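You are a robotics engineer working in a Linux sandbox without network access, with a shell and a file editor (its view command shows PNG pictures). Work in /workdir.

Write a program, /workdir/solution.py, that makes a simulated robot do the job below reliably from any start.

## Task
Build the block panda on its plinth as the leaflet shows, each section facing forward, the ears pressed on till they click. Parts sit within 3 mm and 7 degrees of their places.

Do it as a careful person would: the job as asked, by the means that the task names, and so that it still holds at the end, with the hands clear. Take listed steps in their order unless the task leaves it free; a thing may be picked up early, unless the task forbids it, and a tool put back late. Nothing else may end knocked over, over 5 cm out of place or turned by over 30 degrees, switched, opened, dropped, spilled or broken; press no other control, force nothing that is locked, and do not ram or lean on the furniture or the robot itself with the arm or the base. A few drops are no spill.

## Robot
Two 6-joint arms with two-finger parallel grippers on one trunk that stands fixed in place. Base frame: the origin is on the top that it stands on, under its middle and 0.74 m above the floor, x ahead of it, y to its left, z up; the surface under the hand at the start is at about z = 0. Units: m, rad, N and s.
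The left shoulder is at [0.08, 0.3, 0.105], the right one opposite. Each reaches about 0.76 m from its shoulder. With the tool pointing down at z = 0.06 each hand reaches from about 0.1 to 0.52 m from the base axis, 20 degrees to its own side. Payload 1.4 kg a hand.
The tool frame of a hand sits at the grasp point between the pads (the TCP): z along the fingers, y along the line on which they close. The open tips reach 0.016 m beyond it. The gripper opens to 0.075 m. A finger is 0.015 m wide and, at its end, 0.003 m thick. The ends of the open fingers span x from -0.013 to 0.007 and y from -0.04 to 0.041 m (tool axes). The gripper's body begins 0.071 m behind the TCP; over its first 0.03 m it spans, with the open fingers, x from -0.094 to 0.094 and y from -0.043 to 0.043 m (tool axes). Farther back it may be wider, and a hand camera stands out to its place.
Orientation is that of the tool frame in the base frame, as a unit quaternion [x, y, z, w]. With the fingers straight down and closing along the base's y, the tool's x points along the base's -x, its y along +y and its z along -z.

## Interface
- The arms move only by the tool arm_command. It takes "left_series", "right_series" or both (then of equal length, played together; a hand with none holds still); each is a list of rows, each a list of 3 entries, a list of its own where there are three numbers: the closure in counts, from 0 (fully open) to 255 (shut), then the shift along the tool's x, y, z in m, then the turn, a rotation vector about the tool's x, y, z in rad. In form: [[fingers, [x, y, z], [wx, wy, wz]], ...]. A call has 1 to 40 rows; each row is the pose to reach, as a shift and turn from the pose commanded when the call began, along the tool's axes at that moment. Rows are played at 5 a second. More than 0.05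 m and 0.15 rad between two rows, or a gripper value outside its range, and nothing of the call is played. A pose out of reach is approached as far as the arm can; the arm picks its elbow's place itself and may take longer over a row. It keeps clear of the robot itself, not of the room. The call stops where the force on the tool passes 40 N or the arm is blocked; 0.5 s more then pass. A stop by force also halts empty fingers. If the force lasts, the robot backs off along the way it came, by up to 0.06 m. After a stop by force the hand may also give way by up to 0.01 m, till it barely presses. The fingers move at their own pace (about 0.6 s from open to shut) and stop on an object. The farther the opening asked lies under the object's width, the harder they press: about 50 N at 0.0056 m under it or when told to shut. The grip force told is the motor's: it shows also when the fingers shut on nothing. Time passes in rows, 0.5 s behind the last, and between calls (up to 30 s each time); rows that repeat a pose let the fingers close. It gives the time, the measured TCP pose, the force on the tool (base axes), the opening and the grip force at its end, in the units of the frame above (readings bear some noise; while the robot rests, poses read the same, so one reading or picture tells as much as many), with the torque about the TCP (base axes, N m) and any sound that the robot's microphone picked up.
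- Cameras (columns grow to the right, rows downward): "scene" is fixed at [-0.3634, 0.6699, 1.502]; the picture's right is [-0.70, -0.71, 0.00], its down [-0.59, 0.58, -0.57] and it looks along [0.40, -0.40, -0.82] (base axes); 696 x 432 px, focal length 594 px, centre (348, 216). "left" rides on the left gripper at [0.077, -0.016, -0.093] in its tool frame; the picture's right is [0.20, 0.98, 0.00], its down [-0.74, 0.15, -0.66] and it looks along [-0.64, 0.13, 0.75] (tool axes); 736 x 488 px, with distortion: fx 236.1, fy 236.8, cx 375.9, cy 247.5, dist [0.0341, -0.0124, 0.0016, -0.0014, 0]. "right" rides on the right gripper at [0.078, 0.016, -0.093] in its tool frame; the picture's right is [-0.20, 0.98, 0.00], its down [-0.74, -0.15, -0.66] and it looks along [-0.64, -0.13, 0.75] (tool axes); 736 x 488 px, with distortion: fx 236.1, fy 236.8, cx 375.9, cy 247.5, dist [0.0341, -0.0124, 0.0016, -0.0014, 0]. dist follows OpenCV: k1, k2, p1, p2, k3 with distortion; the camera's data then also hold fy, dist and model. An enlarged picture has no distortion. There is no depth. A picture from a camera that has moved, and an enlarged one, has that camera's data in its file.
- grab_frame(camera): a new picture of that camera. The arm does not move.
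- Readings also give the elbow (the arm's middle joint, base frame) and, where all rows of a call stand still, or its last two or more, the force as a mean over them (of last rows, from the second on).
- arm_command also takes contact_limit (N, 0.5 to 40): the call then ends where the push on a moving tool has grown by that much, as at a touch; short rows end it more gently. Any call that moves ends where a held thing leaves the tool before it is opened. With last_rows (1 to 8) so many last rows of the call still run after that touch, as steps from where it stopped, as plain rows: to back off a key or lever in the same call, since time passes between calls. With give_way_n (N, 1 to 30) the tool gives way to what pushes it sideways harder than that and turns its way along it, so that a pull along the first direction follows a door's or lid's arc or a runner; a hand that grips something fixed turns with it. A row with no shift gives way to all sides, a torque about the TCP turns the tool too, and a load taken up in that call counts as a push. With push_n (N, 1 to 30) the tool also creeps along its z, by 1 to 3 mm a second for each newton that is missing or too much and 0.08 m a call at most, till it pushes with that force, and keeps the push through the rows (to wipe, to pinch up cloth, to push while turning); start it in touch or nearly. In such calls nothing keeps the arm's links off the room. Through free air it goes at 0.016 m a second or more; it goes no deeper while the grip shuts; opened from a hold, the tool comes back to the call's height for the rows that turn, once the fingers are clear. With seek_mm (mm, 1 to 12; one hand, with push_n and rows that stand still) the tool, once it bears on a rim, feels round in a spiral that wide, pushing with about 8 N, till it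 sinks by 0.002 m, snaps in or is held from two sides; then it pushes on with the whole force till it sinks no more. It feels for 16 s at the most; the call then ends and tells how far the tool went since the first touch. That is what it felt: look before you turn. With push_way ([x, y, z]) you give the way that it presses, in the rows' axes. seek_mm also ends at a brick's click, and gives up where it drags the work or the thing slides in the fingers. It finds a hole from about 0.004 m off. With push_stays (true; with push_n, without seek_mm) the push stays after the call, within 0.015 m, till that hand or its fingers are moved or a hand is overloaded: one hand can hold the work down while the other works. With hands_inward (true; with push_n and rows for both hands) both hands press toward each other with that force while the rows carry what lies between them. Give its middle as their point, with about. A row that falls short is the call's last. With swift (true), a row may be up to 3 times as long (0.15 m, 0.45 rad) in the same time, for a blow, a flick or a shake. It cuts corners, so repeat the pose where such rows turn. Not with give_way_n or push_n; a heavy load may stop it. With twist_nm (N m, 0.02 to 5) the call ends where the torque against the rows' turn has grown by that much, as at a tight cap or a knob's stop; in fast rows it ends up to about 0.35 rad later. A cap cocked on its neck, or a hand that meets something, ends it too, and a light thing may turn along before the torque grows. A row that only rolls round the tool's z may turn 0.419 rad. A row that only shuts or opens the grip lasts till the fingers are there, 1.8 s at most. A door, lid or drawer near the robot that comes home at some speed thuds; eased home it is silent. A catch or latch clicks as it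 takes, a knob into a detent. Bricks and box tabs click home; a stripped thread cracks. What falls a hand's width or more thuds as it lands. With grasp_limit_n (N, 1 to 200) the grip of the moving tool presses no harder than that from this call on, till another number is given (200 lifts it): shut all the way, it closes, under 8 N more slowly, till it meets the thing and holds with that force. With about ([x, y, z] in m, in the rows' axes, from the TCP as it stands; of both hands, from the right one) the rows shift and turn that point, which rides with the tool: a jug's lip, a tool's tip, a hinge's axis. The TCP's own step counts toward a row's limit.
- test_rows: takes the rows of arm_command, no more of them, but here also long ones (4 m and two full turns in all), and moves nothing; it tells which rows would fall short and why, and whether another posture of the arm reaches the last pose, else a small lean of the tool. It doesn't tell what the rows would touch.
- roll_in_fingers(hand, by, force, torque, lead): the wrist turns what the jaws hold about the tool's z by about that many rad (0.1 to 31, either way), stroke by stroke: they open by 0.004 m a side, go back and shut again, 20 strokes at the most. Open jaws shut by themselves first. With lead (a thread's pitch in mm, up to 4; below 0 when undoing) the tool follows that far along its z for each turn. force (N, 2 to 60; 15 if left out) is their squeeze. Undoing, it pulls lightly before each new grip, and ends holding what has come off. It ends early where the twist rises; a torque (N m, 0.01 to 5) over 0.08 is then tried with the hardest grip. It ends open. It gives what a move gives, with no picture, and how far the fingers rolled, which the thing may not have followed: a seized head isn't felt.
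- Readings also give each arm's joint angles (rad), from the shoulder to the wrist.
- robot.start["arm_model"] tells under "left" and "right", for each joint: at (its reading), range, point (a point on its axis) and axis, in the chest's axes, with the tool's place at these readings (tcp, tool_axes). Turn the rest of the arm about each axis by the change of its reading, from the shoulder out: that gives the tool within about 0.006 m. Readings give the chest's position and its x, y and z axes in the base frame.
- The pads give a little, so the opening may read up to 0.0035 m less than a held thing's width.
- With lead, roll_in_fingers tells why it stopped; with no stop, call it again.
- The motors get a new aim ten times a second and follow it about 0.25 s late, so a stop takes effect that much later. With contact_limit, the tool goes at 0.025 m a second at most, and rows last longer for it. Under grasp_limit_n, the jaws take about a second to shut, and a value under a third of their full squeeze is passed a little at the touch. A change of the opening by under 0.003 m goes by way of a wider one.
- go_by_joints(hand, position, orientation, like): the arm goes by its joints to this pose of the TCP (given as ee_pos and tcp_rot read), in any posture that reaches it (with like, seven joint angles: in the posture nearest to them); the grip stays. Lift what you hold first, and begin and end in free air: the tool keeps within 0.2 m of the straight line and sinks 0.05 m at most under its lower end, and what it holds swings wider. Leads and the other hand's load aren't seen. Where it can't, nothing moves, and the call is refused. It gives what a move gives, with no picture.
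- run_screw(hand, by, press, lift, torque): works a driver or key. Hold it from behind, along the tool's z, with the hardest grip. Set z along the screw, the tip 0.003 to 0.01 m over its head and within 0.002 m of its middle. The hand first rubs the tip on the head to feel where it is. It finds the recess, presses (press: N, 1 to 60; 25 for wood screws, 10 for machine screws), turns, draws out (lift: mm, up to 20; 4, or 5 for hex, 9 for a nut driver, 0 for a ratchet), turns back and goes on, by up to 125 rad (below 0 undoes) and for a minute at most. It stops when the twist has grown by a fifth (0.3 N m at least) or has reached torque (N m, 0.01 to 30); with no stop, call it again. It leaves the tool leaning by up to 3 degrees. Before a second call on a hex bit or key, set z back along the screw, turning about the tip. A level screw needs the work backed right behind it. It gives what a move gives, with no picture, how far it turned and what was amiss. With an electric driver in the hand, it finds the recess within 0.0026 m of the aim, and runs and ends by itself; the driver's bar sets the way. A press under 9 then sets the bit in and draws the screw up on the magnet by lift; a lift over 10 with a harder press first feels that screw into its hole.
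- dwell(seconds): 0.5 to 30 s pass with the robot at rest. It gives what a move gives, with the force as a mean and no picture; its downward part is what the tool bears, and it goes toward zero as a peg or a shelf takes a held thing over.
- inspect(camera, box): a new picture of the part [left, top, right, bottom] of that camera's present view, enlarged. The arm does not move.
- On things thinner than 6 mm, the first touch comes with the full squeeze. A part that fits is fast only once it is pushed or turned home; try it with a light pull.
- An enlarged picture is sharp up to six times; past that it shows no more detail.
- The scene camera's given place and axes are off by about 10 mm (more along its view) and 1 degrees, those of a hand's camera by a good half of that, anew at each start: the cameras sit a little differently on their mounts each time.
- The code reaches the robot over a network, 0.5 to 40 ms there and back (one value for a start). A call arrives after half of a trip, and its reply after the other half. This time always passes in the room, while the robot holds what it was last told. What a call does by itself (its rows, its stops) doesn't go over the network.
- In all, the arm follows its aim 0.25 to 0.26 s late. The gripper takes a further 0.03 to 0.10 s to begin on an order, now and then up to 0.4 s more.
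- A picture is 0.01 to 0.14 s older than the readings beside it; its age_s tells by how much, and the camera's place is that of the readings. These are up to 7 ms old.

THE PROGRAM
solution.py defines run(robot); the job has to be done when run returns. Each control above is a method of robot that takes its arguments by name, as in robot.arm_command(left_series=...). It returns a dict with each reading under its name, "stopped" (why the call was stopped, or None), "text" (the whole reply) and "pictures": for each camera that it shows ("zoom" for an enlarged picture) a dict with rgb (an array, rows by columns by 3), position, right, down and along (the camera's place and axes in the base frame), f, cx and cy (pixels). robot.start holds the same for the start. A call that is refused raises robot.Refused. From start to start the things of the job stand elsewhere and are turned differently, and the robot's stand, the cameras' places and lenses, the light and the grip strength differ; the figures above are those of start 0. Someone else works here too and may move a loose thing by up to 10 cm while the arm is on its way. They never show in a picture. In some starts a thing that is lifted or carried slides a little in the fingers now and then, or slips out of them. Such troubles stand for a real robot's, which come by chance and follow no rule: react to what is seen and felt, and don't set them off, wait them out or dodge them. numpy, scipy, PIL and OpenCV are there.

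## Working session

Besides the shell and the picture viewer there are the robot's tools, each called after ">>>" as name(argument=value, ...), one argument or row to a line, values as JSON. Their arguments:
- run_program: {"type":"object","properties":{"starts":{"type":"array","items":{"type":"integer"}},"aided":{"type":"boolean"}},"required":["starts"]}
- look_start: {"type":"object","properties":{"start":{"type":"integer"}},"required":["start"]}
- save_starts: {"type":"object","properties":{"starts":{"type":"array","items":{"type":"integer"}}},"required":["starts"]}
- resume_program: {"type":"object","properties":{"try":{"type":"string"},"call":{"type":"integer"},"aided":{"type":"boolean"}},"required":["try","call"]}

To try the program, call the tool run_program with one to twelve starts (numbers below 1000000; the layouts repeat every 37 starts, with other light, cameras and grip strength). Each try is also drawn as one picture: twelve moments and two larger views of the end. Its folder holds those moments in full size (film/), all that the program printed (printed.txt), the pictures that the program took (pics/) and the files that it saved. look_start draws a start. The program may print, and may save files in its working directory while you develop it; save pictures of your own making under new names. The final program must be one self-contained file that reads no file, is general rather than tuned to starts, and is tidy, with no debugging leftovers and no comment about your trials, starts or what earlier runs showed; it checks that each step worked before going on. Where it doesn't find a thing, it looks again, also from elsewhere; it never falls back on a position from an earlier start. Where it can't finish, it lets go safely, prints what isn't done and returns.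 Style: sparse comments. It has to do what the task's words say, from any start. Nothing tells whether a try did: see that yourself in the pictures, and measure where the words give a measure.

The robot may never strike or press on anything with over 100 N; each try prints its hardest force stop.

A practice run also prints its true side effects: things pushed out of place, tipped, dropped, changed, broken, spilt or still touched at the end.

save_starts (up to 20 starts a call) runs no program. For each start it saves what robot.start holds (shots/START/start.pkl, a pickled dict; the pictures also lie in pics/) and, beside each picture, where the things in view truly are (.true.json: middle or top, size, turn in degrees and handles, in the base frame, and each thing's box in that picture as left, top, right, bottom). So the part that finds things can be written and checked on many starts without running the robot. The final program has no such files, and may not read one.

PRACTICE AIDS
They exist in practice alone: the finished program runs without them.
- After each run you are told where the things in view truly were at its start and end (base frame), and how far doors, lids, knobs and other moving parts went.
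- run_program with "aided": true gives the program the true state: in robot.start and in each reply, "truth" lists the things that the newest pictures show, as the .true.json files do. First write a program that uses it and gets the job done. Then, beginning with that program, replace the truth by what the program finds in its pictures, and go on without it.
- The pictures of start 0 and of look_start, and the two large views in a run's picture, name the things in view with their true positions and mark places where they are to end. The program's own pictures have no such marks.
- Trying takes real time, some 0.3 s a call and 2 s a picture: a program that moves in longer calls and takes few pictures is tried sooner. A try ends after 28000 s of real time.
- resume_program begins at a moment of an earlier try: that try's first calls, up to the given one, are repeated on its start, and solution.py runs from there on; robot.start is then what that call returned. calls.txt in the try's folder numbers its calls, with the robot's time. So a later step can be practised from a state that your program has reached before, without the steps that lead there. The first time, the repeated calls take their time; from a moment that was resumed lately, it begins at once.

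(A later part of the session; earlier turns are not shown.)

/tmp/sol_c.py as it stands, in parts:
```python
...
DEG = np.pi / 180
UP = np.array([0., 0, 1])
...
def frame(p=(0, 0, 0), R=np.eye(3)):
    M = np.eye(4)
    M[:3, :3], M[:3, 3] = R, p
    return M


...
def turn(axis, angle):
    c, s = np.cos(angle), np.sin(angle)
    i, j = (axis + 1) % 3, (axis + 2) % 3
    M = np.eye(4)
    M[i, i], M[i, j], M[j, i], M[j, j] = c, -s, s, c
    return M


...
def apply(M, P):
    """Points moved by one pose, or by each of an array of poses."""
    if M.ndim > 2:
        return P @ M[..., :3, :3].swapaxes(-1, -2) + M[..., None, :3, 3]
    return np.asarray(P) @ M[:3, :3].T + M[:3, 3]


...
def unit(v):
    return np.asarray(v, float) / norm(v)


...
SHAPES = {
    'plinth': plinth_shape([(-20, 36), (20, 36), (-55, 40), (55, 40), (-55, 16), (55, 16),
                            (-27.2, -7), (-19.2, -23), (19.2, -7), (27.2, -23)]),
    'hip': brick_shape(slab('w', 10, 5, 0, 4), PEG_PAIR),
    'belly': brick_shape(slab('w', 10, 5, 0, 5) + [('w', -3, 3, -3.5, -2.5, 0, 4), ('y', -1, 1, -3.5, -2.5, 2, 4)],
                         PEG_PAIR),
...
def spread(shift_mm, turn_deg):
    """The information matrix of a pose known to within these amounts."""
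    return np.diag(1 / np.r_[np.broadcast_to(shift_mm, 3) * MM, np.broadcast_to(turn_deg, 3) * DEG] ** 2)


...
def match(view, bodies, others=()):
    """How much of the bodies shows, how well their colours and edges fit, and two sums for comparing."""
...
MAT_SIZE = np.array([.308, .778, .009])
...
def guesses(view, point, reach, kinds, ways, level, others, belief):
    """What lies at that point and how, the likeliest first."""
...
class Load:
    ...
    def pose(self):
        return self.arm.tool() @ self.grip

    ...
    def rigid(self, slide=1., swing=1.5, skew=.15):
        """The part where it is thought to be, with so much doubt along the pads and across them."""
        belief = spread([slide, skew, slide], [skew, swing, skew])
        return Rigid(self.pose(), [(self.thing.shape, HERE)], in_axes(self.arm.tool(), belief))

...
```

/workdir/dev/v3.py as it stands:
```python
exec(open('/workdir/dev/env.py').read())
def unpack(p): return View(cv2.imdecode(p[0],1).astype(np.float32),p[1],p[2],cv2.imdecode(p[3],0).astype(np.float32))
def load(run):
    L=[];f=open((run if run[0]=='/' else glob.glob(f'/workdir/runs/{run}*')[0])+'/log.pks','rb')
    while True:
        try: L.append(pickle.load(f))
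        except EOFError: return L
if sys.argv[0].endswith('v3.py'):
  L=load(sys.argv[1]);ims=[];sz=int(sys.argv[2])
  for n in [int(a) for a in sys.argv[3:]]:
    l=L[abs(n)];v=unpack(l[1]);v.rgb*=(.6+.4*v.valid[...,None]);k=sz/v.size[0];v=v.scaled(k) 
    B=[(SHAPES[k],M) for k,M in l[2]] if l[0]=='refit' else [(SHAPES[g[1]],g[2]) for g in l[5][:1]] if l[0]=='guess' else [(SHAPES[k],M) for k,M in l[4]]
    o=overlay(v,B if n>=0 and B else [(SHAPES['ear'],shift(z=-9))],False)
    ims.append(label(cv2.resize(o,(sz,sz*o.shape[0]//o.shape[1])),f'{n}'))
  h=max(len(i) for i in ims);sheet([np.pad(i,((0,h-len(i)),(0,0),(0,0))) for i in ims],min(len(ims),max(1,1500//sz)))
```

View /workdir/m.png

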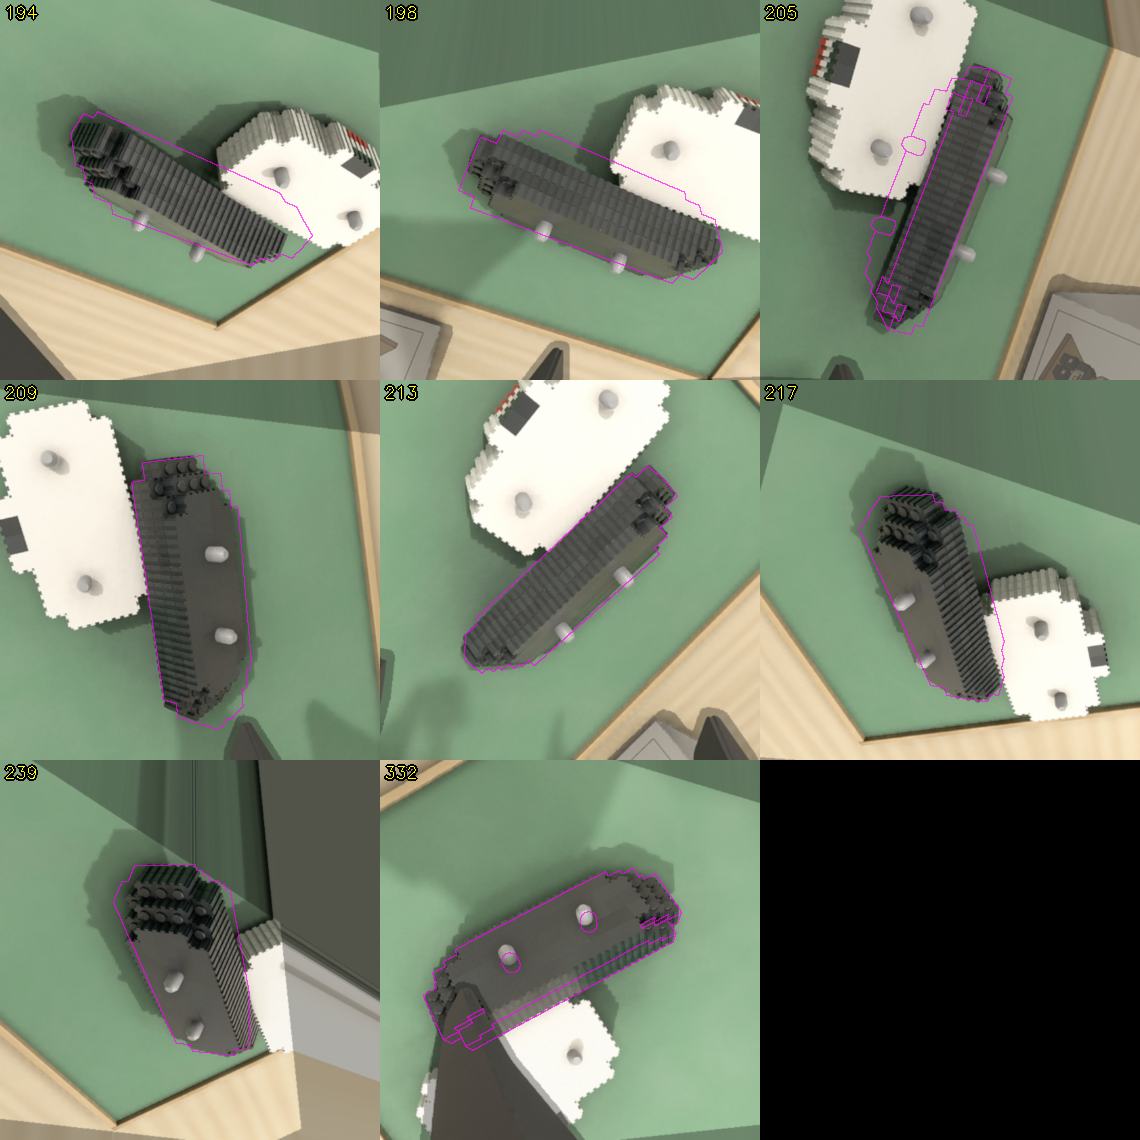

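```bash
cd /workdir && cat src/d_vision.py | sed -n 150,448p; grep -n "def lying" -A22 src/*.py; grep -n "def rests" -A22 src/*.py
```

```text
    total = total.reshape(-1, 4)
    return total[:, :3] / (total[:, 3:] + 1e-12), index - group


class Template:
    """The drawn edges of each moving set of bodies, coloured from the picture itself."""

    def __init__(self, view, bodies, sets, blur, fine, by_class=False):
        over = 2
        d = Drawing(view, bodies, fine, over)
        face = d.face[::over, ::over]
        group = d.group[face]
        disc = cv2.getStructuringElement(cv2.MORPH_ELLIPSE, (2 * int(1.3 * blur + .5) + 1,) * 2)
        small = group.astype(np.uint16)
        edge = cv2.dilate(small, disc) != cv2.erode(small, disc)
        if by_class:
            image = classify(view.rgb) @ CLASS_FEATURES
            table = CLASS_FEATURES[d.colour]
            drawn = table[d.group][d.face]
        else:
            image = view.rgb.astype(np.float32) @ OPPONENT.T
            used, index = np.unique(d.group, return_inverse=True)
            weight = view.valid * np.where(edge, .03, 1).astype(np.float32)
            table, base = local_colours(image, index[face], weight, len(used), max(12, int(5 * blur)))
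            drawn = table[np.repeat(np.repeat(base, over, 0), over, 1) + index[d.face]]
        drawn = smooth(cv2.resize(drawn, view.size, interpolation=cv2.INTER_AREA), np.hypot(blur, .7))
        self.image = smooth(image, blur)
        self.noise = smooth(((self.image - drawn) ** 2).sum(2), 2 * blur + 2)
        self.drawn, self.body, self.kind = drawn, d.body[face], d.kind[group]

        # An edge moves with the nearest surface beside it.
        v, u = np.nonzero(edge & (smooth(view.valid, blur + 1) > .97))
        step = max(1, int(blur))
        keep = (u + 3 * v) % (step * step) == 0
        u, v = u[keep], v[keep]
        r = len(disc) // 2
        around = np.array([(0, 0)] + [(round(r * np.cos(a)), round(r * np.sin(a))) for a in np.arange(8) * np.pi / 4])
        uu, vv = np.clip(u + around[:, :1], 0, view.size[0] - 1), np.clip(v + around[:, 1:], 0, view.size[1] - 1)
        faces = face[vv, uu]
        plane = d.planes[faces]
        nearness = plane[..., 0] * uu + plane[..., 1] * vv + plane[..., 2]
        best = nearness.argmax(0), np.arange(len(u))
        owner = d.body[faces[best]]
        points = view.pose[:3, 3] + view.rays(np.c_[u, v]) / nearness[best][:, None]
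        slope = np.stack([cv2.Sobel(drawn, cv2.CV_32F, 1 - k, k, scale=1 / 8)[v, u] for k in (0, 1)], -1)
        self.view, self.parts = view, []
        for members in sets:
            k = np.isin(owner, members)
            self.parts.append((points[k], drawn[v[k], u[k]], slope[k], self.noise[v[k], u[k]]))
        self.share = step * step / (4 * np.pi * (blur ** 2 + 2))
        self.floor = (.15 if by_class else 3.) ** 2

    def equations(self, n, motion, pivot):
        """Normal equations for a further nudge of set n, which has made that motion since it was drawn."""
        points, drawn, slope, noise = self.parts[n]
        if len(points) < 10:
            return np.zeros((6, 6)), np.zeros(6)
        view, points = self.view, apply(motion, points)
        uv = view.project(points).astype(np.float32)
        error = sample(self.image, uv) - drawn
        weight = self.share / (self.floor + .7 * noise + .3 * (error ** 2).sum(1))
        depth = (points - view.pose[:3, 3]) @ view.pose[:3, 2]
        P = view.K @ view.pose[:3, :3].T
        J = (P[:2] - uv[:, :, None] * P[2]) / depth[:, None, None]
        J = slope @ np.concatenate([J, np.cross((points - pivot)[:, None], J)], 2)
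        J, weight = J.reshape(-1, 6), np.repeat(weight, 3)
        return (J.T * weight) @ J, -(J.T * weight) @ error.ravel()


def sample(image, uv):
    n = len(uv)
    grid = np.resize(uv, (n // 512 + 1, 512, 2))
    return cv2.remap(image, grid, None, cv2.INTER_LINEAR, borderMode=cv2.BORDER_REPLICATE).reshape(-1, 3)[:n]


# Colour class, weight, then the means, spreads and correlations of (brightness, red over green, green over blue).
COLOUR_MODEL = np.array([
    [WHITE, .27, 4.43, .025, .141, .33, .040, .031, .12, -.35, .02],
    [WHITE, .72, 5.25, .033, .082, .24, .020, .029, -.31, -.54, .38],
    [BLACK, .41, 3.03, -.260, .255, .36, .107, .088, .10, -.06, -.71],
    [BLACK, .14, 3.46, .106, .259, .40, .065, .085, -.15, -.30, .66],
    [BLACK, .45, 4.00, -.014, .072, .34, .033, .027, .38, -.11, -.12],
    [RED, .12, 3.60, 1.07, .325, .33, .268, .071, .02, -.29, -.16],
    [RED, .18, 4.50, .923, .118, .29, .235, .035, -.70, -.53, .60],
    [YELLOW, .10, 4.37, .303, 1.54, .38, .045, .514, -.62, -.40, .60],
    [GREY, .15, 4.55, .048, .070, .35, .043, .036, -.30, -.40, .63],
    [BROWN, .15, 3.81, .130, .418, .42, .135, .093, .08, -.40, .49],
    [BROWN, .85, 4.50, .296, .351, .22, .037, .062, .09, .12, .78],
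    [MAT, .03, 3.91, -.249, .299, .24, .032, .029, .18, -.05, -.28],
    [MAT, 1.95, 4.50, -.291, .305, .25, .023, .020, -.20, .11, -.47],
    [WOOD, 1.95, 5.02, .129, .258, .23, .017, .026, -.20, -.29, .22],
    [WOOD, .05, 5.42, .051, .221, .14, .039, .038, -.50, -.04, .23],
    [OTHER, .3, 4.8, 0, .2, 1.2, .8, .8, 0, 0, 0]])
CLASS_FEATURES = np.array([[1, 0, 0], [0, 1, 0], [0, 0, 1], [.3, -.5, .5], [.6, .4, 0], [0, 0, -1],
                           [0, 0, 0], [0, 0, 0], [0, 0, 0]], np.float32)
# Which classes a face of each colour may show as, what with glare and reflections.
LOOKS_LIKE = np.float32([[1, .08, 0, 0, .8, 0, 0, 0, .1], [.2, 1, 0, 0, .8, .05, 0, 0, .1],
                         [.05, .05, 1, 0, .05, .1, 0, 0, .5], [.05, 0, 0, 1, .05, .2, 0, .1, .5],
                         [1, .6, .1, 0, 1, .05, 0, 0, .1], [.05, .1, 0, 0, .1, 1, 0, .05, .1]])


def colour_features(rgb):
    r, g, b = cv2.split(np.log(rgb.astype(np.float32) + 8))
    return np.stack([(r + g + b) / 3, r - g, g - b], -1)


def quadratic_terms(x):
    return np.concatenate([x, x * x, x * np.roll(x, 1, -1), np.ones_like(x[..., :1])], -1)


def colour_weights():
    rows = []
    for _, weight, *mean, s0, s1, s2, r01, r02, r12 in COLOUR_MODEL:
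        A = np.linalg.inv(np.outer([s0, s1, s2], [s0, s1, s2]) * [[1, r01, r02], [r01, 1, r12], [r02, r12, 1]])
        rows.append([*A @ mean, *-np.diag(A) / 2, -A[0, 2], -A[0, 1], -A[1, 2],
                     np.log(weight * np.linalg.det(A) ** .5) - mean @ A @ mean / 2])
    return np.float32(rows).T, np.eye(9, dtype=np.float32)[COLOUR_MODEL[:, 0].astype(int)]


COLOUR_WEIGHTS, COLOUR_CLASS = colour_weights()


def classify(rgb):
    """For each pixel, how likely each colour class is."""
    x = quadratic_terms(colour_features(rgb).reshape(-1, 3))
    p = np.exp(np.maximum(x @ COLOUR_WEIGHTS, -40)) @ COLOUR_CLASS
    return (p / p.sum(1, keepdims=True)).reshape(*rgb.shape[:2], 9)


def colour_cast(view):
    """The gains that give the mat and the table top their usual hues."""
    x = colour_features(smooth(view.rgb, 1))[view.valid > .9]
    shifts = [np.zeros((1, 3))]
    for usual, within in (((4.5, -.291, .305), (.5, .09, .15)), ((5.05, .129, .258), (.4, .06, .1))):
        shifts.append((x - usual)[(abs(x - usual) < within).all(1)])
    _, red, blue = np.median(np.concatenate(shifts), 0)
    return np.exp([-red, 0, blue])


def spread(shift_mm, turn_deg):
    """The information matrix of a pose known to within these amounts."""
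    return np.diag(1 / np.r_[np.broadcast_to(shift_mm, 3) * MM, np.broadcast_to(turn_deg, 3) * DEG] ** 2)


class Rigid:
    """Bodies that move as one, with a belief about their common pose."""

    def __init__(self, pose, bodies, belief):
        self.pose = self.expected = pose
        self.bodies, self.belief = bodies, belief
        self.seen = np.zeros((6, 6))

    def placed(self):
        return [(shape, self.pose @ M) for shape, M in self.bodies]


def apart(A, B):
    d = offset(A, B)
    return norm(d[:3]) + .03 * norm(d[3:])


def align(view, rigids, fixed, stages):
    """Moves the rigids till their drawing fits the picture. A stage is (scale, blur, fine, by class, most rounds)."""
    ends = np.cumsum([len(r.bodies) for r in rigids])
    sets = [range(e - len(r.bodies), e) for r, e in zip(rigids, ends)]
    for scale, blur, fine, by_class, rounds in stages:
        scaled = view if scale == 1 else view.scaled(scale)
        for _ in range(rounds):
            drawn = [r.pose for r in rigids]
            template = Template(scaled, [b for r in rigids for b in r.placed()] + fixed, sets, blur, fine, by_class)
            for n, r in enumerate(rigids):
                for _ in range(6):
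                    r.seen, pull = template.equations(n, r.pose @ inv(drawn[n]), r.pose[:3, 3])
                    step = np.linalg.solve(r.seen + r.belief, pull - r.belief @ offset(r.expected, r.pose))
                    r.pose = nudge(r.pose, step)
                    if norm(step[:3]) + .05 * norm(step[3:]) < .03 * MM:
                        break
            if all(apart(r.pose, pose) < .15 * MM * blur / scale for r, pose in zip(rigids, drawn)):
                break


def align_jointly(views, rigids, bases):
    """Moves the cameras and the rigids, of one body each, till the drawings fit all the pictures.
    A rigid's belief is about its pose on its base; one that has no base stays where it is."""
    size = 6 * (len(rigids) + len(views))
    columns = np.arange(size).reshape(-1, 6)
    for blur in [2.5] * 3 + [1.5] * 4 + [1] * 5:
        H, g = np.diag(np.full(size, 1e3)), np.zeros(size)

        def add(a, b, J, weight, pull):
            k = np.r_[columns[a], columns[b]]
            H[np.ix_(k, k)] += J.T @ weight @ J
            g[k] += J.T @ pull

        for n, (r, b) in enumerate(zip(rigids, bases)):
            if b is None:
                H[columns[n], columns[n]] += 1e14
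            else:
                base = rigids[b]
                way = offset(r.pose, base.pose @ inv(base.expected) @ r.expected)
                add(n, b, np.c_[np.eye(6), -lever(r.pose[:3, 3] - base.pose[:3, 3])], r.belief, r.belief @ way)
        for v, view in enumerate(views, len(rigids)):
            template = Template(view, [r.placed()[0] for r in rigids], range(len(rigids)), blur, True)
            for n, r in enumerate(rigids):
                seen, pull = template.equations(n, HERE, r.pose[:3, 3])
                add(n, v, np.c_[np.eye(6), lever(r.pose[:3, 3])], seen / 10, pull / 10)
        steps = np.linalg.solve(H, g).reshape(-1, 6)
        for r, step in zip(rigids, steps):
            r.pose = nudge(r.pose, step)
        for view, step in zip(views, steps[len(rigids):]):
            view.pose = inv(nudge(HERE, step)) @ view.pose


COARSE = [(.25, 2, False, True, 1), (.25, 1.5, False, False, 1)]
ROUGH = [(.25, 1, False, False, 3)]
MIDDLE = [(.5, 1.5, True, False, 2), (.5, 1, True, False, 3)]
QUICK = [(.5, 2, False, True, 1), (.5, 1.5, True, False, 2), (1, 1.5, True, False, 2), (1, 1, True, False, 2)]
FINE = [(1, 1.5, True, False, 2), (1, 1, True, False, 3)]


def gains(view, others=()):
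    """For each pixel and paint, the evidence that it shows that paint rather than bare ground or one of the others."""
    p = classify(smooth(view.rgb, .6))
    paint = p @ LOOKS_LIKE.T
    ground = p[..., MAT] + p[..., WOOD]
    if others:
        d = Drawing(view, others, False)
        colour = d.colour[d.group[d.face]]
        for c in np.unique(colour[colour <= BROWN]):
            ground = np.where(grown(colour == c, 1), np.maximum(ground, paint[..., c] * .3), ground)
    return np.log((paint + .08) / (ground[..., None] + .08)) * view.valid[..., None]


def slide(view, gain, bodies, reach):
    """The best score of the drawn bodies within so many pixels of their place, and the shift that has it."""
    d = Drawing(view, bodies, False)
    colour = d.colour[d.group[d.face]]
    x, y, w, h = cv2.boundingRect((colour <= BROWN).astype(np.uint8))
    if not w:
        return -np.inf, np.zeros(2)
    score = 0
    for c in np.unique(colour[colour <= BROWN]):
        field = np.pad(gain[..., c], reach)[y:y + h + 2 * reach, x:x + w + 2 * reach]
        score = score + cv2.matchTemplate(field, np.float32(colour[y:y + h, x:x + w] == c), cv2.TM_CCORR)
    u = np.arange(-reach, reach + 1)
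    _, best, _, at = cv2.minMaxLoc(np.float32(score - .02 * np.hypot(u, u[:, None])))
    return best, np.array(at) - reach


Match = collections.namedtuple('Match', 'seen colour edges gain misfit')


def match(view, bodies, others=()):
    """How much of the bodies shows, how well their colours and edges fit, and two sums for comparing."""
    t = Template(view, [*bodies, *others], [], 1., True)
    alone, shown = Drawing(view, bodies, False), (t.body >= 0) & (t.body < len(bodies))
    inside = shown * view.valid
    paint = np.minimum(alone.colour[alone.group[alone.face]], BROWN)
    gain = np.take_along_axis(gains(view, others), paint[..., None], 2)[..., 0]

    def energy(image):
        return sum((cv2.Sobel(image, cv2.CV_32F, 1 - k, k, scale=1 / 8) ** 2).sum(2) for k in (0, 1))
    valid = smooth(view.valid, 2) > .97
    whole, left = (np.log1p(energy(image) / 2) * valid for image in (t.image, t.image - t.drawn))
    near = grown(shown, 4) & grown(~np.isin(t.kind, (UNDERSIDE, GROOVE)), 2)
    return Match(inside.sum() / ((alone.face > 0).sum() + 1), ((gain > 0) * inside).sum() / (inside.sum() + 1),
                 1 - left[near].sum() / (whole[near].sum() + 1), (gain * inside).sum(), left.sum())


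def level_starts(*reaches):
    return [np.r_[np.cos(a), np.sin(a), 0, 0, 0, 0] * reach for reach in reaches for a in np.arange(6) * np.pi / 3]


def refit(view, rigid, others, starts, good=.22):
    """Aligns the rigid in three ways and, unless they agree on a good fit, from further guesses; gives the match."""
    def fit_of(trial):
        return match(small, trial.placed(), others)

    def cost(trial):
        way = offset(rigid.pose, trial.pose)
        return match(view, trial.placed(), others).misfit + 60 * np.sqrt(way @ rigid.belief @ way)

    small, fits, reached, still = view.scaled(.5), [], [], np.zeros(6)
    pixel = (rigid.pose[:3, 3] - view.pose[:3, 3]) @ view.pose[:3, 2] / small.K[0, 0]
    by_colour = np.r_[view.pose[:3, :2] @ slide(small, gains(small, others), rigid.placed(), 20)[1] * pixel, 0, 0, 0]
    ways = [(still, []), (by_colour, []), (still, COARSE + ROUGH), *[(d, ROUGH) for d in starts]]
    for n, (d, stages) in enumerate(ways):
        trial = Rigid(rigid.pose, rigid.bodies, rigid.belief)
        trial.pose = nudge(rigid.pose, d)
        align(view, [trial], others, stages + MIDDLE)
        if all(apart(trial.pose, pose) > 1 * MM for pose in reached):
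            reached.append(trial.pose)
            align(view, [trial], others, FINE)
            fits += [trial] * all(apart(trial.pose, other.pose) > 1.2 * MM for other in fits)
        if n == 2 and len(fits) == 1 and fit_of(fits[0]).edges > good:
            break
    best = min(fits, key=cost) if len(fits) > 1 else fits[0]
    rigid.pose, rigid.seen = best.pose, best.seen
    return fit_of(best)
src/e_room.py:131:def lying(shape, way):
src/e_room.py-132-    """The pose of a part turned that way, resting on the ground with its middle over the origin."""
src/e_room.py-133-    M = way @ frame(-shape.middle)
src/e_room.py-134-    return shift(z=-apply(M, shape.corners)[:, 2].min()) @ M
src/e_room.py-135-
src/e_room.py-136-
src/e_room.py-137-@functools.lru_cache(None)
src/e_room.py-138-def rests(shape):
src/e_room.py-139-    """The ways in which a part can lie on level ground; the first is upright."""
src/e_room.py-140-    planes = np.unique(np.round(ConvexHull(shape.corners).equations, 5), axis=0)
src/e_room.py-141-    normals, heights = planes[:, :3], -planes @ [*shape.middle, 1]
src/e_room.py-142-    feet = shape.middle + normals * heights[:, None]
src/e_room.py-143-    downs = normals[((feet @ normals.T + planes[:, 3]).max(1) < .02 * MM) & (normals[:, 2] > -.9)]
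src/e_room.py-144-    return [HERE] + [frame(R=Rotation.align_vectors([UP], [-down])[0].as_matrix()) for down in downs]
src/e_room.py-145-
src/e_room.py-146-
src/e_room.py-147-def nearest_rest(shape, pose):
src/e_room.py-148-    return max(rests(shape), key=lambda way: way[2, :3] @ pose[2, :3])
src/e_room.py-149-
src/e_room.py-150-
src/e_room.py-151-def settled(shape, pose):
src/e_room.py-152-    """The pose into which a part falls that is let go with an edge on the ground."""
src/e_room.py-153-    P = apply(pose, shape.corners)
src/e_room.py:138:def rests(shape):
src/e_room.py-139-    """The ways in which a part can lie on level ground; the first is upright."""
src/e_room.py-140-    planes = np.unique(np.round(ConvexHull(shape.corners).equations, 5), axis=0)
src/e_room.py-141-    normals, heights = planes[:, :3], -planes @ [*shape.middle, 1]
src/e_room.py-142-    feet = shape.middle + normals * heights[:, None]
src/e_room.py-143-    downs = normals[((feet @ normals.T + planes[:, 3]).max(1) < .02 * MM) & (normals[:, 2] > -.9)]
src/e_room.py-144-    return [HERE] + [frame(R=Rotation.align_vectors([UP], [-down])[0].as_matrix()) for down in downs]
src/e_room.py-145-
src/e_room.py-146-
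src/e_room.py-147-def nearest_rest(shape, pose):
src/e_room.py-148-    return max(rests(shape), key=lambda way: way[2, :3] @ pose[2, :3])
src/e_room.py-149-
src/e_room.py-150-
src/e_room.py-151-def settled(shape, pose):
src/e_room.py-152-    """The pose into which a part falls that is let go with an edge on the ground."""
src/e_room.py-153-    P = apply(pose, shape.corners)
src/e_room.py-154-    return about(P[P[:, 2].argmin()], swing(pose[:3, :3] @ nearest_rest(shape, pose)[2, :3], UP)) @ pose
src/e_room.py-155-
src/e_room.py-156-
src/e_room.py-157-def widened(S, margin):
src/e_room.py-158-    return np.array(S) + np.eye(16)[15] * margin
src/e_room.py-159-
src/e_room.py-160-
```

```bash
cd /workdir && sed -n 1000,1035p runs/032_start74/detail.txt | cut -c1-200; cat > dev/t25.py <<'EOF'
import sys
exec(open('/workdir/dev/v3.py').read().split("if sys.argv[0]")[0])
L=load('032_start74')
idx=[193,197,204,208,212,216,220,230,234,238,246,263,268,330]
DOWNS=[d for d in itertools.product((-1,0,1),repeat=3) if d[2] and (d[0] or d[1])]
W1=[frame(R=Rotation.align_vectors([UP],[unit(d)])[0].as_matrix()) for d in DOWNS]
W2=[turn(axis,angle*DEG) for axis in (0,1) for angle in (-45,45)]
W3=[turn(axis,angle*DEG) for axis in (0,1) for angle in (-150,-120,-62,-40,40,62,120,150)]
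for name,W,b in (('W1',W1,20),('W2',W2,20),('W3',W3,15)):
    for n in idx:
        l=L[n];v=unpack(l[1]);point,reach,kinds=l[2];others=[(SHAPES[k],M) for k,M in l[3]]
        t=time.time();g=guesses(v,point,reach,kinds,lambda s:W,MAT_SIZE[2],others,spread([15,15,8],[b,b,20]))
        print(name,n,'%.1fs'%(time.time()-t),[(round(x.score),np.round(x.match[:3],2).tolist(),x.rigid.pose[:3,2].round(2).tolist(),round(apply(x.rigid.pose,SHAPES[x.kind].middle)[2],3)) for x in g[:1]],flush=True)
EOF
python dev/t25.py
```

```text
travel 8.9s left [0.16 0.14 0.13] [ 1.4  0.4  0.3 -0.2 -0.4 -0. ]
  play l 19  err [ 1.8  1.4  3.1  0.4 -0.1 -0.4] F [-0. -3. -2.] gap 74.6  
travel 5.1s left [0.08 0.49 0.14] [ 1.8  1.4  3.1  0.4 -0.1 -0.4]
  play l 18  err [ 0.8  1.  -1.5 -0.   0.4  0.5] F [-3.  2. -0.] gap 74.6  
travel 4.3s left [0.48 0.2  0.16] [ 0.8  1.  -1.5 -0.   0.4  0.5]
 guess 506 0.3s  [0.39 0.28] [('shoulder', -42347, [1.03, 0.87, -0.04])]
 guess 507 1.7s tipped [0.39 0.28] [('shoulder', -37045, [1.03, 0.88, 0.11]), ('shoulder', -41608, [1.02, 0.85, -0.07])]
 guess 508 1.2s tipped [0.39 0.28] [('shoulder', -29845, [1.02, 0.95, 0.3]), ('shoulder', -41229, [1.03, 0.83, -0.04])]
ADMIT shoulder [0.387 0.279 0.029] 7200 TIPPED
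PLAN 4.6s ('shoulder', 'left', False, 2, 44, 'tilt', 23, 32)
  play l 15  err [-0.1  0.4  0.4 -0.2 -0.3 -0.3] F [-5. -1. -0.] gap 49.7  
travel 9.0s left [0.41 0.28 0.08] [-0.1  0.4  0.4 -0.2 -0.3 -0.3]
  refit 510 1.9s shoulder [1.02 0.98 0.38] [-1.5 -4.7 -2.8 -2.   2.5  0.7]
  play l 3 {'contact_limit': 20} err [-0.3  0.7 -0.6  0.1  0.  -0.2] F [2. 0. 1.] gap 49.7  
  play l 6 {'contact_limit': 12} err [ 0.7  0.5 -1.  -0.1  0.   0. ] F [-3.  0. -1.] gap 49.7  
  play l 3  err [-2.1 -0.1  1.7 -0.   0.3 -0. ] F [ 3. -0.  2.] gap 41.1  
  play l 4  err [ 2.4 -0.6 -2.   0.1 -0.4  0.2] F [ 2.  1. -1.] gap 40.8  
  refit 511 2.9s shoulder [1.02 0.95 0.16] [-1.7 -4.2 -3.2 -3.9  6.4  1.1]
  refit 512 11.1s shoulder [1.01 0.96 0.32] [-2.8 -5.2 -2.3 -6.5  7.6 -0.7]
 grip [ -3.68   0.9    5.26 -11.57  -4.17  -3.64]
  play l 21  err [-1.7 -1.4  2.4 -0.3  0.5  0.1] F [-0. -0.  1.] gap 40.8  
travel 28.5s left [0.37 0.2  0.07] [-1.7 -1.4  2.4 -0.3  0.5  0.1]
  refit 513 0.6s shoulder [1.   0.95 0.44] [ 0.1  0.1 -0.2  0.   0.  -0.1]
  play l 3 {'contact_limit': 20} err [-0.7  0.8 -1.2  0.2  0.1  0.2] F [-2.  1. -0.] gap 40.8  
  play l 6 {'contact_limit': 12} err [ 1.   1.4  2.6 -0.  -0.2 -0.1] F [-0. -2.  7.] gap 40.8  
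  play l 3  err [-0.6 -0.4 -2.1  0.3  0.3 -0.1] F [-1.  1.  0.] gap 47.8  
  play l 4  err [ 2.2 -1.5 -0.6 -0.3 -0.2 -0.1] F [ 1. -0. -1.] gap 47.8  
  refit 514 0.6s shoulder [1.03 0.92 0.44] [-0.4 -1.8  1.   0.3  0.6  0.1]
  play l 12  err [-0.9  0.5 -1.2  0.2 -0.3 -0. ] F [ 1.  0. -3.] gap 74.9  
travel 4.8s left [0.39 0.17 0.17] [-0.9  0.5 -1.2  0.2 -0.3 -0. ]
 guess 515 0.3s  [0.38 0.2 ] [('shoulder', -42553, [1.02, 0.97, 0.48])]
 guess 516 2.0s tipped [0.38 0.2 ] [('shoulder', -56640, [1.02, 0.91, 0.15]), ('shoulder', -56654, [1.02, 0.91, 0.15])]
ADMIT shoulder [0.38  0.201 0.021] 14087 
second look shoulder 0
STATE call 693 built 9 t 1409 1409
PLAN 0.1s ('shoulder', 'left', True, 0, 40, 'tilt', 47, 47)
W1 193 3.4s [(-68850, [1.0, 0.96, 0.29], [0.64, -0.04, 0.77], np.float64(0.035))]
W1 197 3.4s [(-44805, [1.01, 0.95, 0.29], [0.63, -0.01, 0.78], np.float64(0.033))]
W1 204 2.7s [(-51056, [1.01, 0.91, 0.29], [0.63, -0.05, 0.77], np.float64(0.034))]
W1 208 3.4s [(-39823, [1.02, 0.94, 0.22], [0.61, -0.04, 0.79], np.float64(0.033))]
W1 212 2.4s [(-43984, [1.01, 0.95, 0.42], [0.62, -0.04, 0.78], np.float64(0.031))]
W1 216 2.2s [(-52281, [1.01, 0.97, 0.27], [0.64, -0.03, 0.77], np.float64(0.034))]
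W1 220 3.4s [(-49756, [1.01, 0.93, 0.28], [0.63, -0.05, 0.77], np.float64(0.035))]
W1 230 3.3s [(-62560, [0.9, 0.93, 0.31], [0.64, -0.03, 0.76], np.float64(0.036))]
W1 234 2.6s [(-46366, [1.02, 0.97, 0.25], [0.64, -0.01, 0.77], np.float64(0.034))]
W1 238 2.9s [(-24869, [1.02, 0.97, 0.29], [0.61, -0.03, 0.79], np.float64(0.032))]
W1 246 3.3s [(-49654, [1.02, 0.94, 0.22], [0.63, 0.01, 0.78], np.float64(0.037))]
W1 263 1.6s [(-52306, [0.94, 0.9, 0.11], [0.76, -0.12, 0.64], np.float64(0.042))]
W1 268 3.1s [(-30966, [0.75, 0.96, 0.27], [0.65, 0.01, 0.76], np.float64(0.035))]
W1 330 3.0s [(-14895, [0.9, 0.97, 0.36], [0.62, -0.05, 0.79], np.float64(0.03))]
W2 193 1.3s [(-68850, [1.0, 0.96, 0.29], [0.64, -0.04, 0.77], np.float64(0.035))]
W2 197 1.0s [(-44805, [1.01, 0.95, 0.29], [0.63, -0.01, 0.78], np.float64(0.033))]
W2 204 0.7s [(-51056, [1.01, 0.91, 0.29], [0.63, -0.05, 0.77], np.float64(0.034))]
W2 208 1.0s [(-39823, [1.02, 0.94, 0.22], [0.61, -0.04, 0.79], np.float64(0.033))]
W2 212 0.4s [(-43984, [1.01, 0.95, 0.42], [0.62, -0.04, 0.78], np.float64(0.031))]
W2 216 0.7s [(-52281, [1.01, 0.97, 0.27], [0.64, -0.03, 0.77], np.float64(0.034))]
W2 220 0.6s [(-49756, [1.01, 0.93, 0.28], [0.63, -0.05, 0.77], np.float64(0.035))]
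W2 230 0.8s [(-62560, [0.9, 0.93, 0.31], [0.64, -0.03, 0.76], np.float64(0.036))]
W2 234 0.7s [(-46366, [1.02, 0.97, 0.25], [0.64, -0.01, 0.77], np.float64(0.034))]
W2 238 1.2s [(-24869, [1.02, 0.97, 0.29], [0.61, -0.03, 0.79], np.float64(0.032))]
W2 246 1.0s [(-49654, [1.02, 0.94, 0.22], [0.63, 0.01, 0.78], np.float64(0.037))]
W2 263 0.5s [(-52306, [0.94, 0.9, 0.11], [0.76, -0.12, 0.64], np.float64(0.042))]
W2 268 1.1s [(-30966, [0.75, 0.96, 0.27], [0.65, 0.01, 0.76], np.float64(0.035))]
W2 330 1.1s [(-14895, [0.9, 0.97, 0.36], [0.62, -0.05, 0.79], np.float64(0.03))]
W3 193 3.2s [(-68903, [1.0, 0.96, 0.29], [0.64, -0.04, 0.77], np.float64(0.034))]
W3 197 3.3s [(-44365, [1.01, 0.95, 0.31], [0.63, -0.02, 0.78], np.float64(0.033))]
W3 204 3.3s [(-48942, [1.01, 0.91, 0.4], [0.63, -0.05, 0.78], np.float64(0.032))]
W3 208 3.4s [(-38788, [1.02, 0.95, 0.26], [0.61, -0.05, 0.79], np.float64(0.032))]
W3 212 2.9s [(-43988, [1.01, 0.95, 0.42], [0.62, -0.04, 0.78], np.float64(0.031))]
W3 216 3.4s [(-52377, [1.02, 0.97, 0.27], [0.64, -0.03, 0.77], np.float64(0.034))]
W3 220 3.2s [(-49713, [1.01, 0.93, 0.28], [0.63, -0.05, 0.77], np.float64(0.035))]
W3 230 2.8s [(-62007, [0.9, 0.94, 0.33], [0.64, -0.04, 0.77], np.float64(0.033))]
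W3 234 3.3s [(-46260, [1.02, 0.97, 0.26], [0.64, -0.01, 0.77], np.float64(0.034))]
W3 238 3.2s [(-24688, [1.02, 0.97, 0.3], [0.62, -0.03, 0.79], np.float64(0.032))]
W3 246 3.5s [(-49492, [1.02, 0.95, 0.23], [0.63, 0.0, 0.78], np.float64(0.037))]
W3 263 2.3s [(-51652, [0.94, 0.89, 0.14], [0.77, -0.1, 0.64], np.float64(0.04))]
W3 268 3.1s [(-30395, [0.75, 0.97, 0.3], [0.65, 0.0, 0.76], np.float64(0.034))]
W3 330 3.0s [(-14747, [0.9, 0.97, 0.36], [0.62, -0.05, 0.79], np.float64(0.03))]
```

```bash
cd /workdir && cat runs/032_start80/printed.txt; n=$(grep -n "PLAN.*'ear'" runs/032_start80/detail.txt | head -1 | cut -d: -f1); sed -n "$n,\$p" runs/032_start80/detail.txt | head -130 | cut -c1-200
```

```text
n 16 max err [5.  3.2 3.6 0.4 0.4 1. ] bad [('foot', 'arm', [0.26, 0.27, 0.02], [-87.0, -52.0, 0.0, 0.0, 0.0, 63.0])]
survey views 24 real 477
Step 11: the snout has slipped out of the fingers.
Step 11: a part has been moved.
Step 14: the ear does not go onto its pegs.
audit 0.0 0.7 1.3 0.2 0.2 0.5 0.5 0.7 0.8 1.8 2.5 3.0 3.5 3.5 4.0 2.6
audit 0.0 0.7 1.3 0.3 0.2 0.5 0.7 0.8 1.2 1.6 1.5 1.2 0.7 0.6 0.4 0.6
The panda is built.
real 2829 calls 601
PLAN 3.1s ('ear', 'right', True, 0, 24, 'tilt', 53, 55)
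  play r 23  err [-2.8 -1.2  1.  -0.   0.4  0.2] F [-0. -0.  1.] gap 32.4  
travel 3.6s right [0.21 0.1  0.07] [-2.8 -1.2  1.  -0.   0.4  0.2]
  refit 275 2.6s ear [1.07 0.89 0.22] [-1.6 -2.3  1.7  0.5  0.2 -1.5]
  play r 2 {'contact_limit': 20} err [-0.1 -0.6 -0.2 -0.1  0.2  0.2] F [ 0. -1.  1.] gap 32.4  
  play r 5 {'contact_limit': 12} err [ 0.5  2.1  0.5  0.3  0.1 -0.2] F [1. 0. 1.] gap 32.4  
  play r 2 {'contact_limit': 12} err [ 0.2 -1.1 -1.  -0.2 -0.2 -0.1] F [-0.  2. -1.] gap 32.4  
  play r 3  err [-0.   0.  -0.1 -0.1  0.  -0.1] F [ 1. -0. -0.] gap 23.4  
  play r 4  err [-0.2  0.2 -0.4 -0.2  0.1  0.2] F [ 1. -1. -2.] gap 23.4  
  refit 276 0.3s ear [0.89 0.98 0.24] [ 1.3  0.1 -0.4 -0.3  2.   0.1]
  refit 277 1.5s ear [0.89 0.98 0.26] [ 1.3  0.  -0.4 -0.3  2.2  0.1]
 grip [-1.2  -0.1   0.58 -0.09  2.19 -0.09]
  play r 25  err [-2.9 -0.7  2.   0.4 -0.2 -0.1] F [6. 2. 3.] gap 23.4  
travel 16.8s right [0.44 0.03 0.24] [-2.9 -0.7  2.   0.4 -0.2 -0.1]
  refit 278 0.6s plinth [1.02 0.99 0.49] [-0.1  1.5 -1.  -1.  -0.2 -0.2]
  refit 279 0.6s ear [0.88 1.   0.45] [ 0.1  0.3 -0.4 -0.6  0.   0. ]
 see 3.0s ear [ 2.5 -2.1 26.7 -0.1  0.8  0.1] own [-0.  0. -0.  0.]
  play r 3 {'contact_limit': 20} err [ 0.9 -0.8 -0.4 -0.   0.4  0.1] F [ 2. -1.  2.] gap 23.4  
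  play r 2 {'contact_limit': 20} err [-0.6  0.5 -1.2 -0.  -0.1 -0.2] F [3. 1. 2.] gap 23.4  
  refit 280 0.6s plinth [1.02 0.99 0.51] [-0.3  0.   1.3 -0.  -0.3 -0. ]
  refit 281 0.5s ear [0.88 1.   0.43] [ 0.1  0.2  0.  -0.2 -0.   0. ]
 see 2.9s ear [-0.5 -0.4 10.9 -0.1 -0.  -0. ] own [ 0.1 -0.  -0.  -0. ]
  play r 6 {'contact_limit': 12} err [ 2.4  3.   9.6  1.4 -1.1  0.2] F [ 1. -0.  6.] gap 23.4  
  play r 2  err [-1.3 -1.2 -5.8 -0.6  0.8 -0. ] F [-2. -1. -1.] gap 23.4  
  refit 282 3.2s plinth [1.02 0.99 0.53] [ 1.9  1.3 -0.7 -0.1  0.1 -0.1]
  refit 283 0.6s ear [0.88 1.   0.41] [ 0.1  0.2 -0.  -0.3 -0.   0. ]
 see 5.6s ear [-0.7 -0.9  8.9  0.3  0.9  0.4] own [ 0.2  0.   0.  -0.1]
  play r 2  err [-0.  -0.8 -0.5 -0.4  0.3 -0.2] F [-4. -2. -2.] gap 23.4  
  play r 2 {'contact_limit': 20} err [ 0.2 -0.8 -0.   0.  -0.2  0.2] F [0. 0. 1.] gap 23.4  
  refit 284 0.6s plinth [1.02 0.99 0.51] [-0.1 -0.1 -0.2  0.   0.1 -0.1]
  refit 285 0.5s ear [0.88 1.   0.46] [ 0.1  0.2  0.  -0.2 -0.   0. ]
 see 2.9s ear [ 0.7  0.4 13.7  0.3  0.1  0.3] own [ 0.1  0.   0.  -0.1]
  play r 7 {'contact_limit': 12} err [ 0.4  2.5  2.8  0.5 -0.2  0.1] F [ 2. -1.  6.] gap 23.4  
  refit 286 4.1s plinth [1.   0.99 0.48] [ 0.   4.  -1.  -0.5  1.2 -0.3]
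  refit 287 0.6s ear [0.89 0.99 0.29] [ 0.  -0.  -0.1  0.3 -0.   0. ]
  refit 288 2.1s ear [0.89 0.99 0.28] [ 0.2  0.7  0.   1.1 -0.1  0. ]
 see 9.0s ear [1.8 0.5 0.8 0.8 1.2 0.4] own [ 0.3  0.5  0.  -0.1]
  play r 2  err [ 0.5  1.4  3.7  0.9 -0.4  0.4] F [ 2. -1.  9.] gap 23.4  
  play r 2  err [ 0.   0.   3.3  0.5 -0.4  0.2] F [ 0. -2.  9.] gap 23.4  
  play r 2  err [ 0.4  0.8  4.2  0.6 -0.4  0.2] F [ 2. -2. 12.] gap 23.4  
  play r 2  err [ 0.   1.4  3.4  0.7 -0.3  0.2] F [ 1. -3. 13.] gap 23.4  
  play r 3  err [  0.1  -3.3 -11.6  -1.9   1.2  -0.9] F [-1. -3.  3.] gap 23.4  
  play r 3  err [-1.8 -2.7 -7.1 -1.4  0.7 -0.3] F [-3. -2. -2.] gap 23.4  
  play r 2 {'contact_limit': 20} err [-0.4  0.6 -3.  -0.8  0.1 -0.3] F [-1. -1. -2.] gap 23.4  
  play r 2 {'contact_limit': 20} err [ 0.9  0.1  2.1  0.4 -0.4  0.3] F [-4. -1. -1.] gap 23.4  
  refit 289 0.8s plinth [1.02 0.99 0.42] [ 0.8 -0.1  0.7  0.5 -0.4 -0.5]
  refit 290 0.5s ear [0.88 1.   0.44] [ 0.1  0.2  0.  -0.  -0.1  0. ]
 see 3.2s ear [ 0.6 -0.3 14.8  0.  -0.1  1.2] own [ 0.6 -0.   0.2 -0.4]
  play r 7 {'contact_limit': 12} err [ 1.9  4.9 10.7  1.8 -1.4  0.7] F [-3. -2.  5.] gap 23.4  
  play r 2  err [-1.  -2.6 -7.2 -1.1  0.9 -0.5] F [4. 2. 5.] gap 23.4  
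  refit 291 0.7s plinth [1.02 0.99 0.49] [ 0.2 -0.6 -0.1 -0.1  0.  -0.3]
  refit 292 0.7s ear [0.88 1.   0.41] [ 0.1  0.2 -0.1 -0.6  0.   0. ]
 see 3.3s ear [-1.7  0.4  9.   0.3  0.8  0.3] own [ 0.3 -0.   0.2 -0.2]
  play r 2  err [-0.8 -1.7 -2.7 -0.6  0.5 -0.3] F [-4. -1. -2.] gap 23.4  
  play r 2 {'contact_limit': 20} err [-0.5 -0.9 -0.3  0.1 -0.   0.1] F [-3. -1. -2.] gap 23.4  
  play r 2 {'contact_limit': 20} err [ 0.4  0.4 -0.2  0.  -0.1  0.1] F [-2. -2. -1.] gap 23.4  
  refit 293 0.7s plinth [1.02 0.99 0.47] [ 0.   0.5 -0.   0.1 -0.1 -0.1]
  refit 294 0.8s ear [0.88 1.   0.48] [ 0.1  0.1 -0.  -0.3 -0.   0. ]
 see 3.2s ear [-1.6  0.7 13.4  0.1 -0.1  0.1] own [ 0.1 -0.   0.2 -0.1]
  play r 7 {'contact_limit': 12} err [ 3.   4.6 11.9  1.8 -1.4  0.7] F [3. 0. 8.] gap 23.4  
  play r 2  err [-1.6 -2.5 -8.7 -1.3  1.1 -0.5] F [-3. -3. -0.] gap 23.4  
  refit 295 1.4s plinth [1.02 0.99 0.46] [ 0.4 -0.4  0.4 -0.1  0.2 -0.1]
  refit 296 1.4s ear [0.88 1.   0.42] [ 0.1  0.2 -0.1 -0.4  0.   0. ]
 see 4.7s ear [-4.5  0.8  9.2  0.3  0.7  0.3] own [ 0.1 -0.1  0.2 -0.1]
  play r 2  err [-1.2 -1.2 -3.2 -0.5  0.5 -0.1] F [-3. -2. -3.] gap 23.4  
  play r 2 {'contact_limit': 20} err [-0.5 -0.2 -0.5 -0.1 -0.1 -0.2] F [3. 2. 1.] gap 23.4  
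  refit 297 3.4s plinth [1.02 0.99 0.29] [ 2.2 -2.6  1.   0.3  0.   0.7]
  refit 298 0.8s ear [0.88 1.   0.47] [ 0.1  0.2  0.  -0.  -0.1  0. ]
 see 6.0s ear [-1.7 -1.4 12.1  0.5 -0.3 -1.1] own [-0.  0.  0.  0.]
  play r 2 {'contact_limit': 20} err [ 0.6 -0.3  1.1 -0.1 -0.1 -0.3] F [-3. -1. -1.] gap 23.4  
  refit 299 2.6s plinth [1.02 0.99 0.45] [-1.1  0.9 -1.1 -0.1 -0.2 -0.6]
  refit 300 0.6s ear [0.88 1.   0.47] [ 0.1  0.2  0.  -0.2 -0.   0. ]
 see 5.6s ear [ 1.   2.9 15.6 -0.4 -0.   0.6] own [ 0.5 -0.2  0.1 -0.4]
  play r 2 {'contact_limit': 20} err [ 0.3 -0.4 -1.8 -0.4  0.2  0.2] F [4. 0. 2.] gap 23.4  
  refit 301 3.7s plinth [1.02 0.99 0.45] [-0.8  1.4  0.6 -0.   0.2 -0.2]
  refit 302 0.7s ear [0.88 1.   0.43] [ 0.1  0.1 -0.  -0.3 -0.   0. ]
 see 6.7s ear [ 2.1  3.1 11.  -0.  -0.4  0.1] own [ 0.2 -0.   0.2 -0.1]
  play r 2 {'contact_limit': 20} err [-0.3  0.2 -0.   0.1  0.1  0.1] F [2. 1. 1.] gap 23.4  
  refit 303 0.7s plinth [1.02 0.99 0.44] [ 0.1  0.2  0.  -0.  -0.   0. ]
  refit 304 0.9s ear [0.88 1.   0.47] [ 0.1  0.2 -0.  -0.2 -0.   0. ]
 see 3.9s ear [ 0.2  1.  13.5 -0.1  0.1  0. ] own [ 0.1 -0.   0.2 -0.1]
  play r 7 {'contact_limit': 12} err [ 1.4  4.9 10.2  2.1 -1.2  0.9] F [2. 1. 7.] gap 23.4  
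  play r 2  err [-1.  -2.6 -6.2 -1.2  0.8 -0.6] F [5. 2. 4.] gap 23.4  
  refit 305 1.8s plinth [1.02 0.99 0.45] [-0.3  0.1 -0.4 -0.2  0.2 -0.1]
  refit 306 1.6s ear [0.88 1.   0.4 ] [ 0.1  0.2 -0.  -0.2 -0.   0. ]
 see 5.6s ear [-2.1  1.6  9.2  0.3  1.1  0.5] own [ 0.3  0.2  0.2 -0.2]
  play r 2  err [-0.2 -0.8 -1.4 -0.2  0.2  0. ] F [-4. -1. -1.] gap 23.4  
  play r 2 {'contact_limit': 20} err [ 1.  -0.6 -0.4 -0.3 -0.  -0.1] F [ 0. -0. -1.] gap 23.4  
  play r 2 {'contact_limit': 20} err [-0.5  0.1 -0.9 -0.4  0.1  0.1] F [3. 1. 0.] gap 23.4  
  refit 307 0.9s plinth [1.02 0.99 0.46] [ 0.   0.5  0.3  0.2 -0.   0.1]
  refit 308 0.9s ear [0.88 1.   0.49] [ 0.1  0.2  0.  -0.1 -0.1  0. ]
 see 3.7s ear [ 0.3 -1.8 12.2  0.1 -0.6 -0.1] own [ 0.3  0.1  0.2 -0.1]
  play r 7 {'contact_limit': 12} err [ 2.1  5.1 10.1  2.2 -1.6  0.4] F [ 2. -1.  7.] gap 23.4  
  play r 2  err [-1.8 -2.6 -6.6 -1.1  1.1 -0.4] F [-4. -2.  0.] gap 23.4  
  refit 309 1.0s plinth [1.02 0.99 0.47] [ 0.   0.1 -0.8 -0.4  0.2 -0.1]
  refit 310 0.7s ear [0.88 1.   0.4 ] [ 0.1  0.2  0.  -0.2 -0.   0. ]
 see 3.8s ear [-2.8 -1.6  9.3  0.4  1.6  0.1] own [ 0.4  0.2  0.2 -0.2]
  play r 2  err [-1.2 -0.4 -2.2 -0.5  0.4 -0.1] F [-2. -2. -2.] gap 23.4  
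TROUBLE the ear does not go onto its pegs
  play r 4  err [ 0.3 -0.2 -0.1 -0.1 -0.  -0.1] F [-1. -1. -3.] gap 23.4  
  play r 4  err [ 0.6 -1.4 -0.6 -0.2 -0.1 -0.2] F [-3. -2. -2.] gap 23.4  
  play r 24  err [-1.7 -0.7  0.9 -0.1  0.5  0.3] F [1. 0. 1.] gap 23.4  
travel 19.2s right [0.21 0.1  0.06] [-1.7 -0.7  0.9 -0.1  0.5  0.3]
  play r 10 {'contact_limit': 12} err [ 0.9 -0.2  1.2 -0.  -0.  -0.2] F [-0.  0.  2.] gap 23.4  
  play r 3  err [ 0.9 -0.1  0.1 -0.1 -0.   0.1] F [-0. -0.  0.] gap 33.3  
  play r 4  err [-0.8  1.8 -2.4 -0.1  0.1  0. ] F [ 0.  0. -1.] gap 33.3  
FORGET ear [0.2203 0.101  0.0296]
  play r 28  err [-1.6 -3.5  2.2  0.2 -0.6 -0.1] F [ 0. -1.  0.] gap 75.0  
travel 8.4s right [ 0.37 -0.09  0.17] [-1.6 -3.5  2.2  0.2 -0.6 -0.1]
  refit 311 7.0s plinth [0.91 0.99 0.31] [-3.1 -3.8 -4.1 -0.3  0.2  1. ]
 guess 313 0.3s  [0.22 0.1 ] [('ear', -15755, [1.04, 0.91, 0.31]), ('ear', -20164, [1.04, 0.84, -0.01])]
 guess 314 1.0s tipped [0.22 0.1 ] [('ear', -18692, [1.04, 0.87, 0.07]), ('ear', -19386, [1.04, 0.85, 0.03])]
ADMIT ear [0.22  0.097 0.02 ] 2937 
STATE call 542 built 14 t 1018 1018
PLAN 0.2s ('ear', 'right', True, 0, 24, 'tilt', 49, 47)
  play r 23  err [ 0.6  1.4 -0.4  0.1  0.4 -0.1] F [ 0. -5.  0.] gap 33.0  
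travel 6.9s right [0.21 0.1  0.06] [ 0.6  1.4 -0.4  0.1  0.4 -0.1]
  refit 316 1.7s ear [1.08 0.94 0.27] [ 1.1  4.1  9.6  0.8  1.  -1.4]
  play r 2 {'contact_limit': 20} err [ 1.8 -1.  -0.1 -0.2 -0.1  0.2] F [-0. -2. -1.] gap 33.0  
  play r 2 {'contact_limit': 20} err [-1.3  0.1 -0.8 -0.1  0.1 -0.2] F [ 0. -3. -1.] gap 33.0  
  play r 5 {'contact_limit': 12} err [ 1.2  0.7  1.2  0.3 -0.1  0. ] F [ 1. -4.  1.] gap 33.0  
  play r 3  err [ 0.   0.1  0.8  0.1 -0.  -0. ] F [-0. -0. -0.] gap 23.1  
  play r 4  err [-0.3  0.7 -3.  -0.1  0.  -0. ] F [-0.  1. -2.] gap 23.1  
  refit 317 0.4s ear [0.94 0.97 0.43] [ 1.1 -0.5 -1.5 -0.3  0.8  0.6]
  refit 318 1.5s ear [0.93 0.97 0.42] [ 0.8 -0.5 -1.4 -0.3  1.   0.6]
 grip [ 2.19 -0.66  1.58 -0.33  0.96 -0.56]
  play r 24  err [-0.4 -1.2  1.6 -0.2 -0.  -0.1] F [7. 3. 4.] gap 23.1  
travel 10.2s right [0.44 0.03 0.24] [-0.4 -1.2  1.6 -0.2 -0.  -0.1]
  refit 319 6.4s plinth [1.02 0.99 0.42] [ 3.7  1.9  5.4  0.9 -1.2 -1.2]
  refit 320 0.7s ear [0.95 0.98 0.49] [ 0.2  0.7 -0.5 -0.6  0.1  0. ]
```

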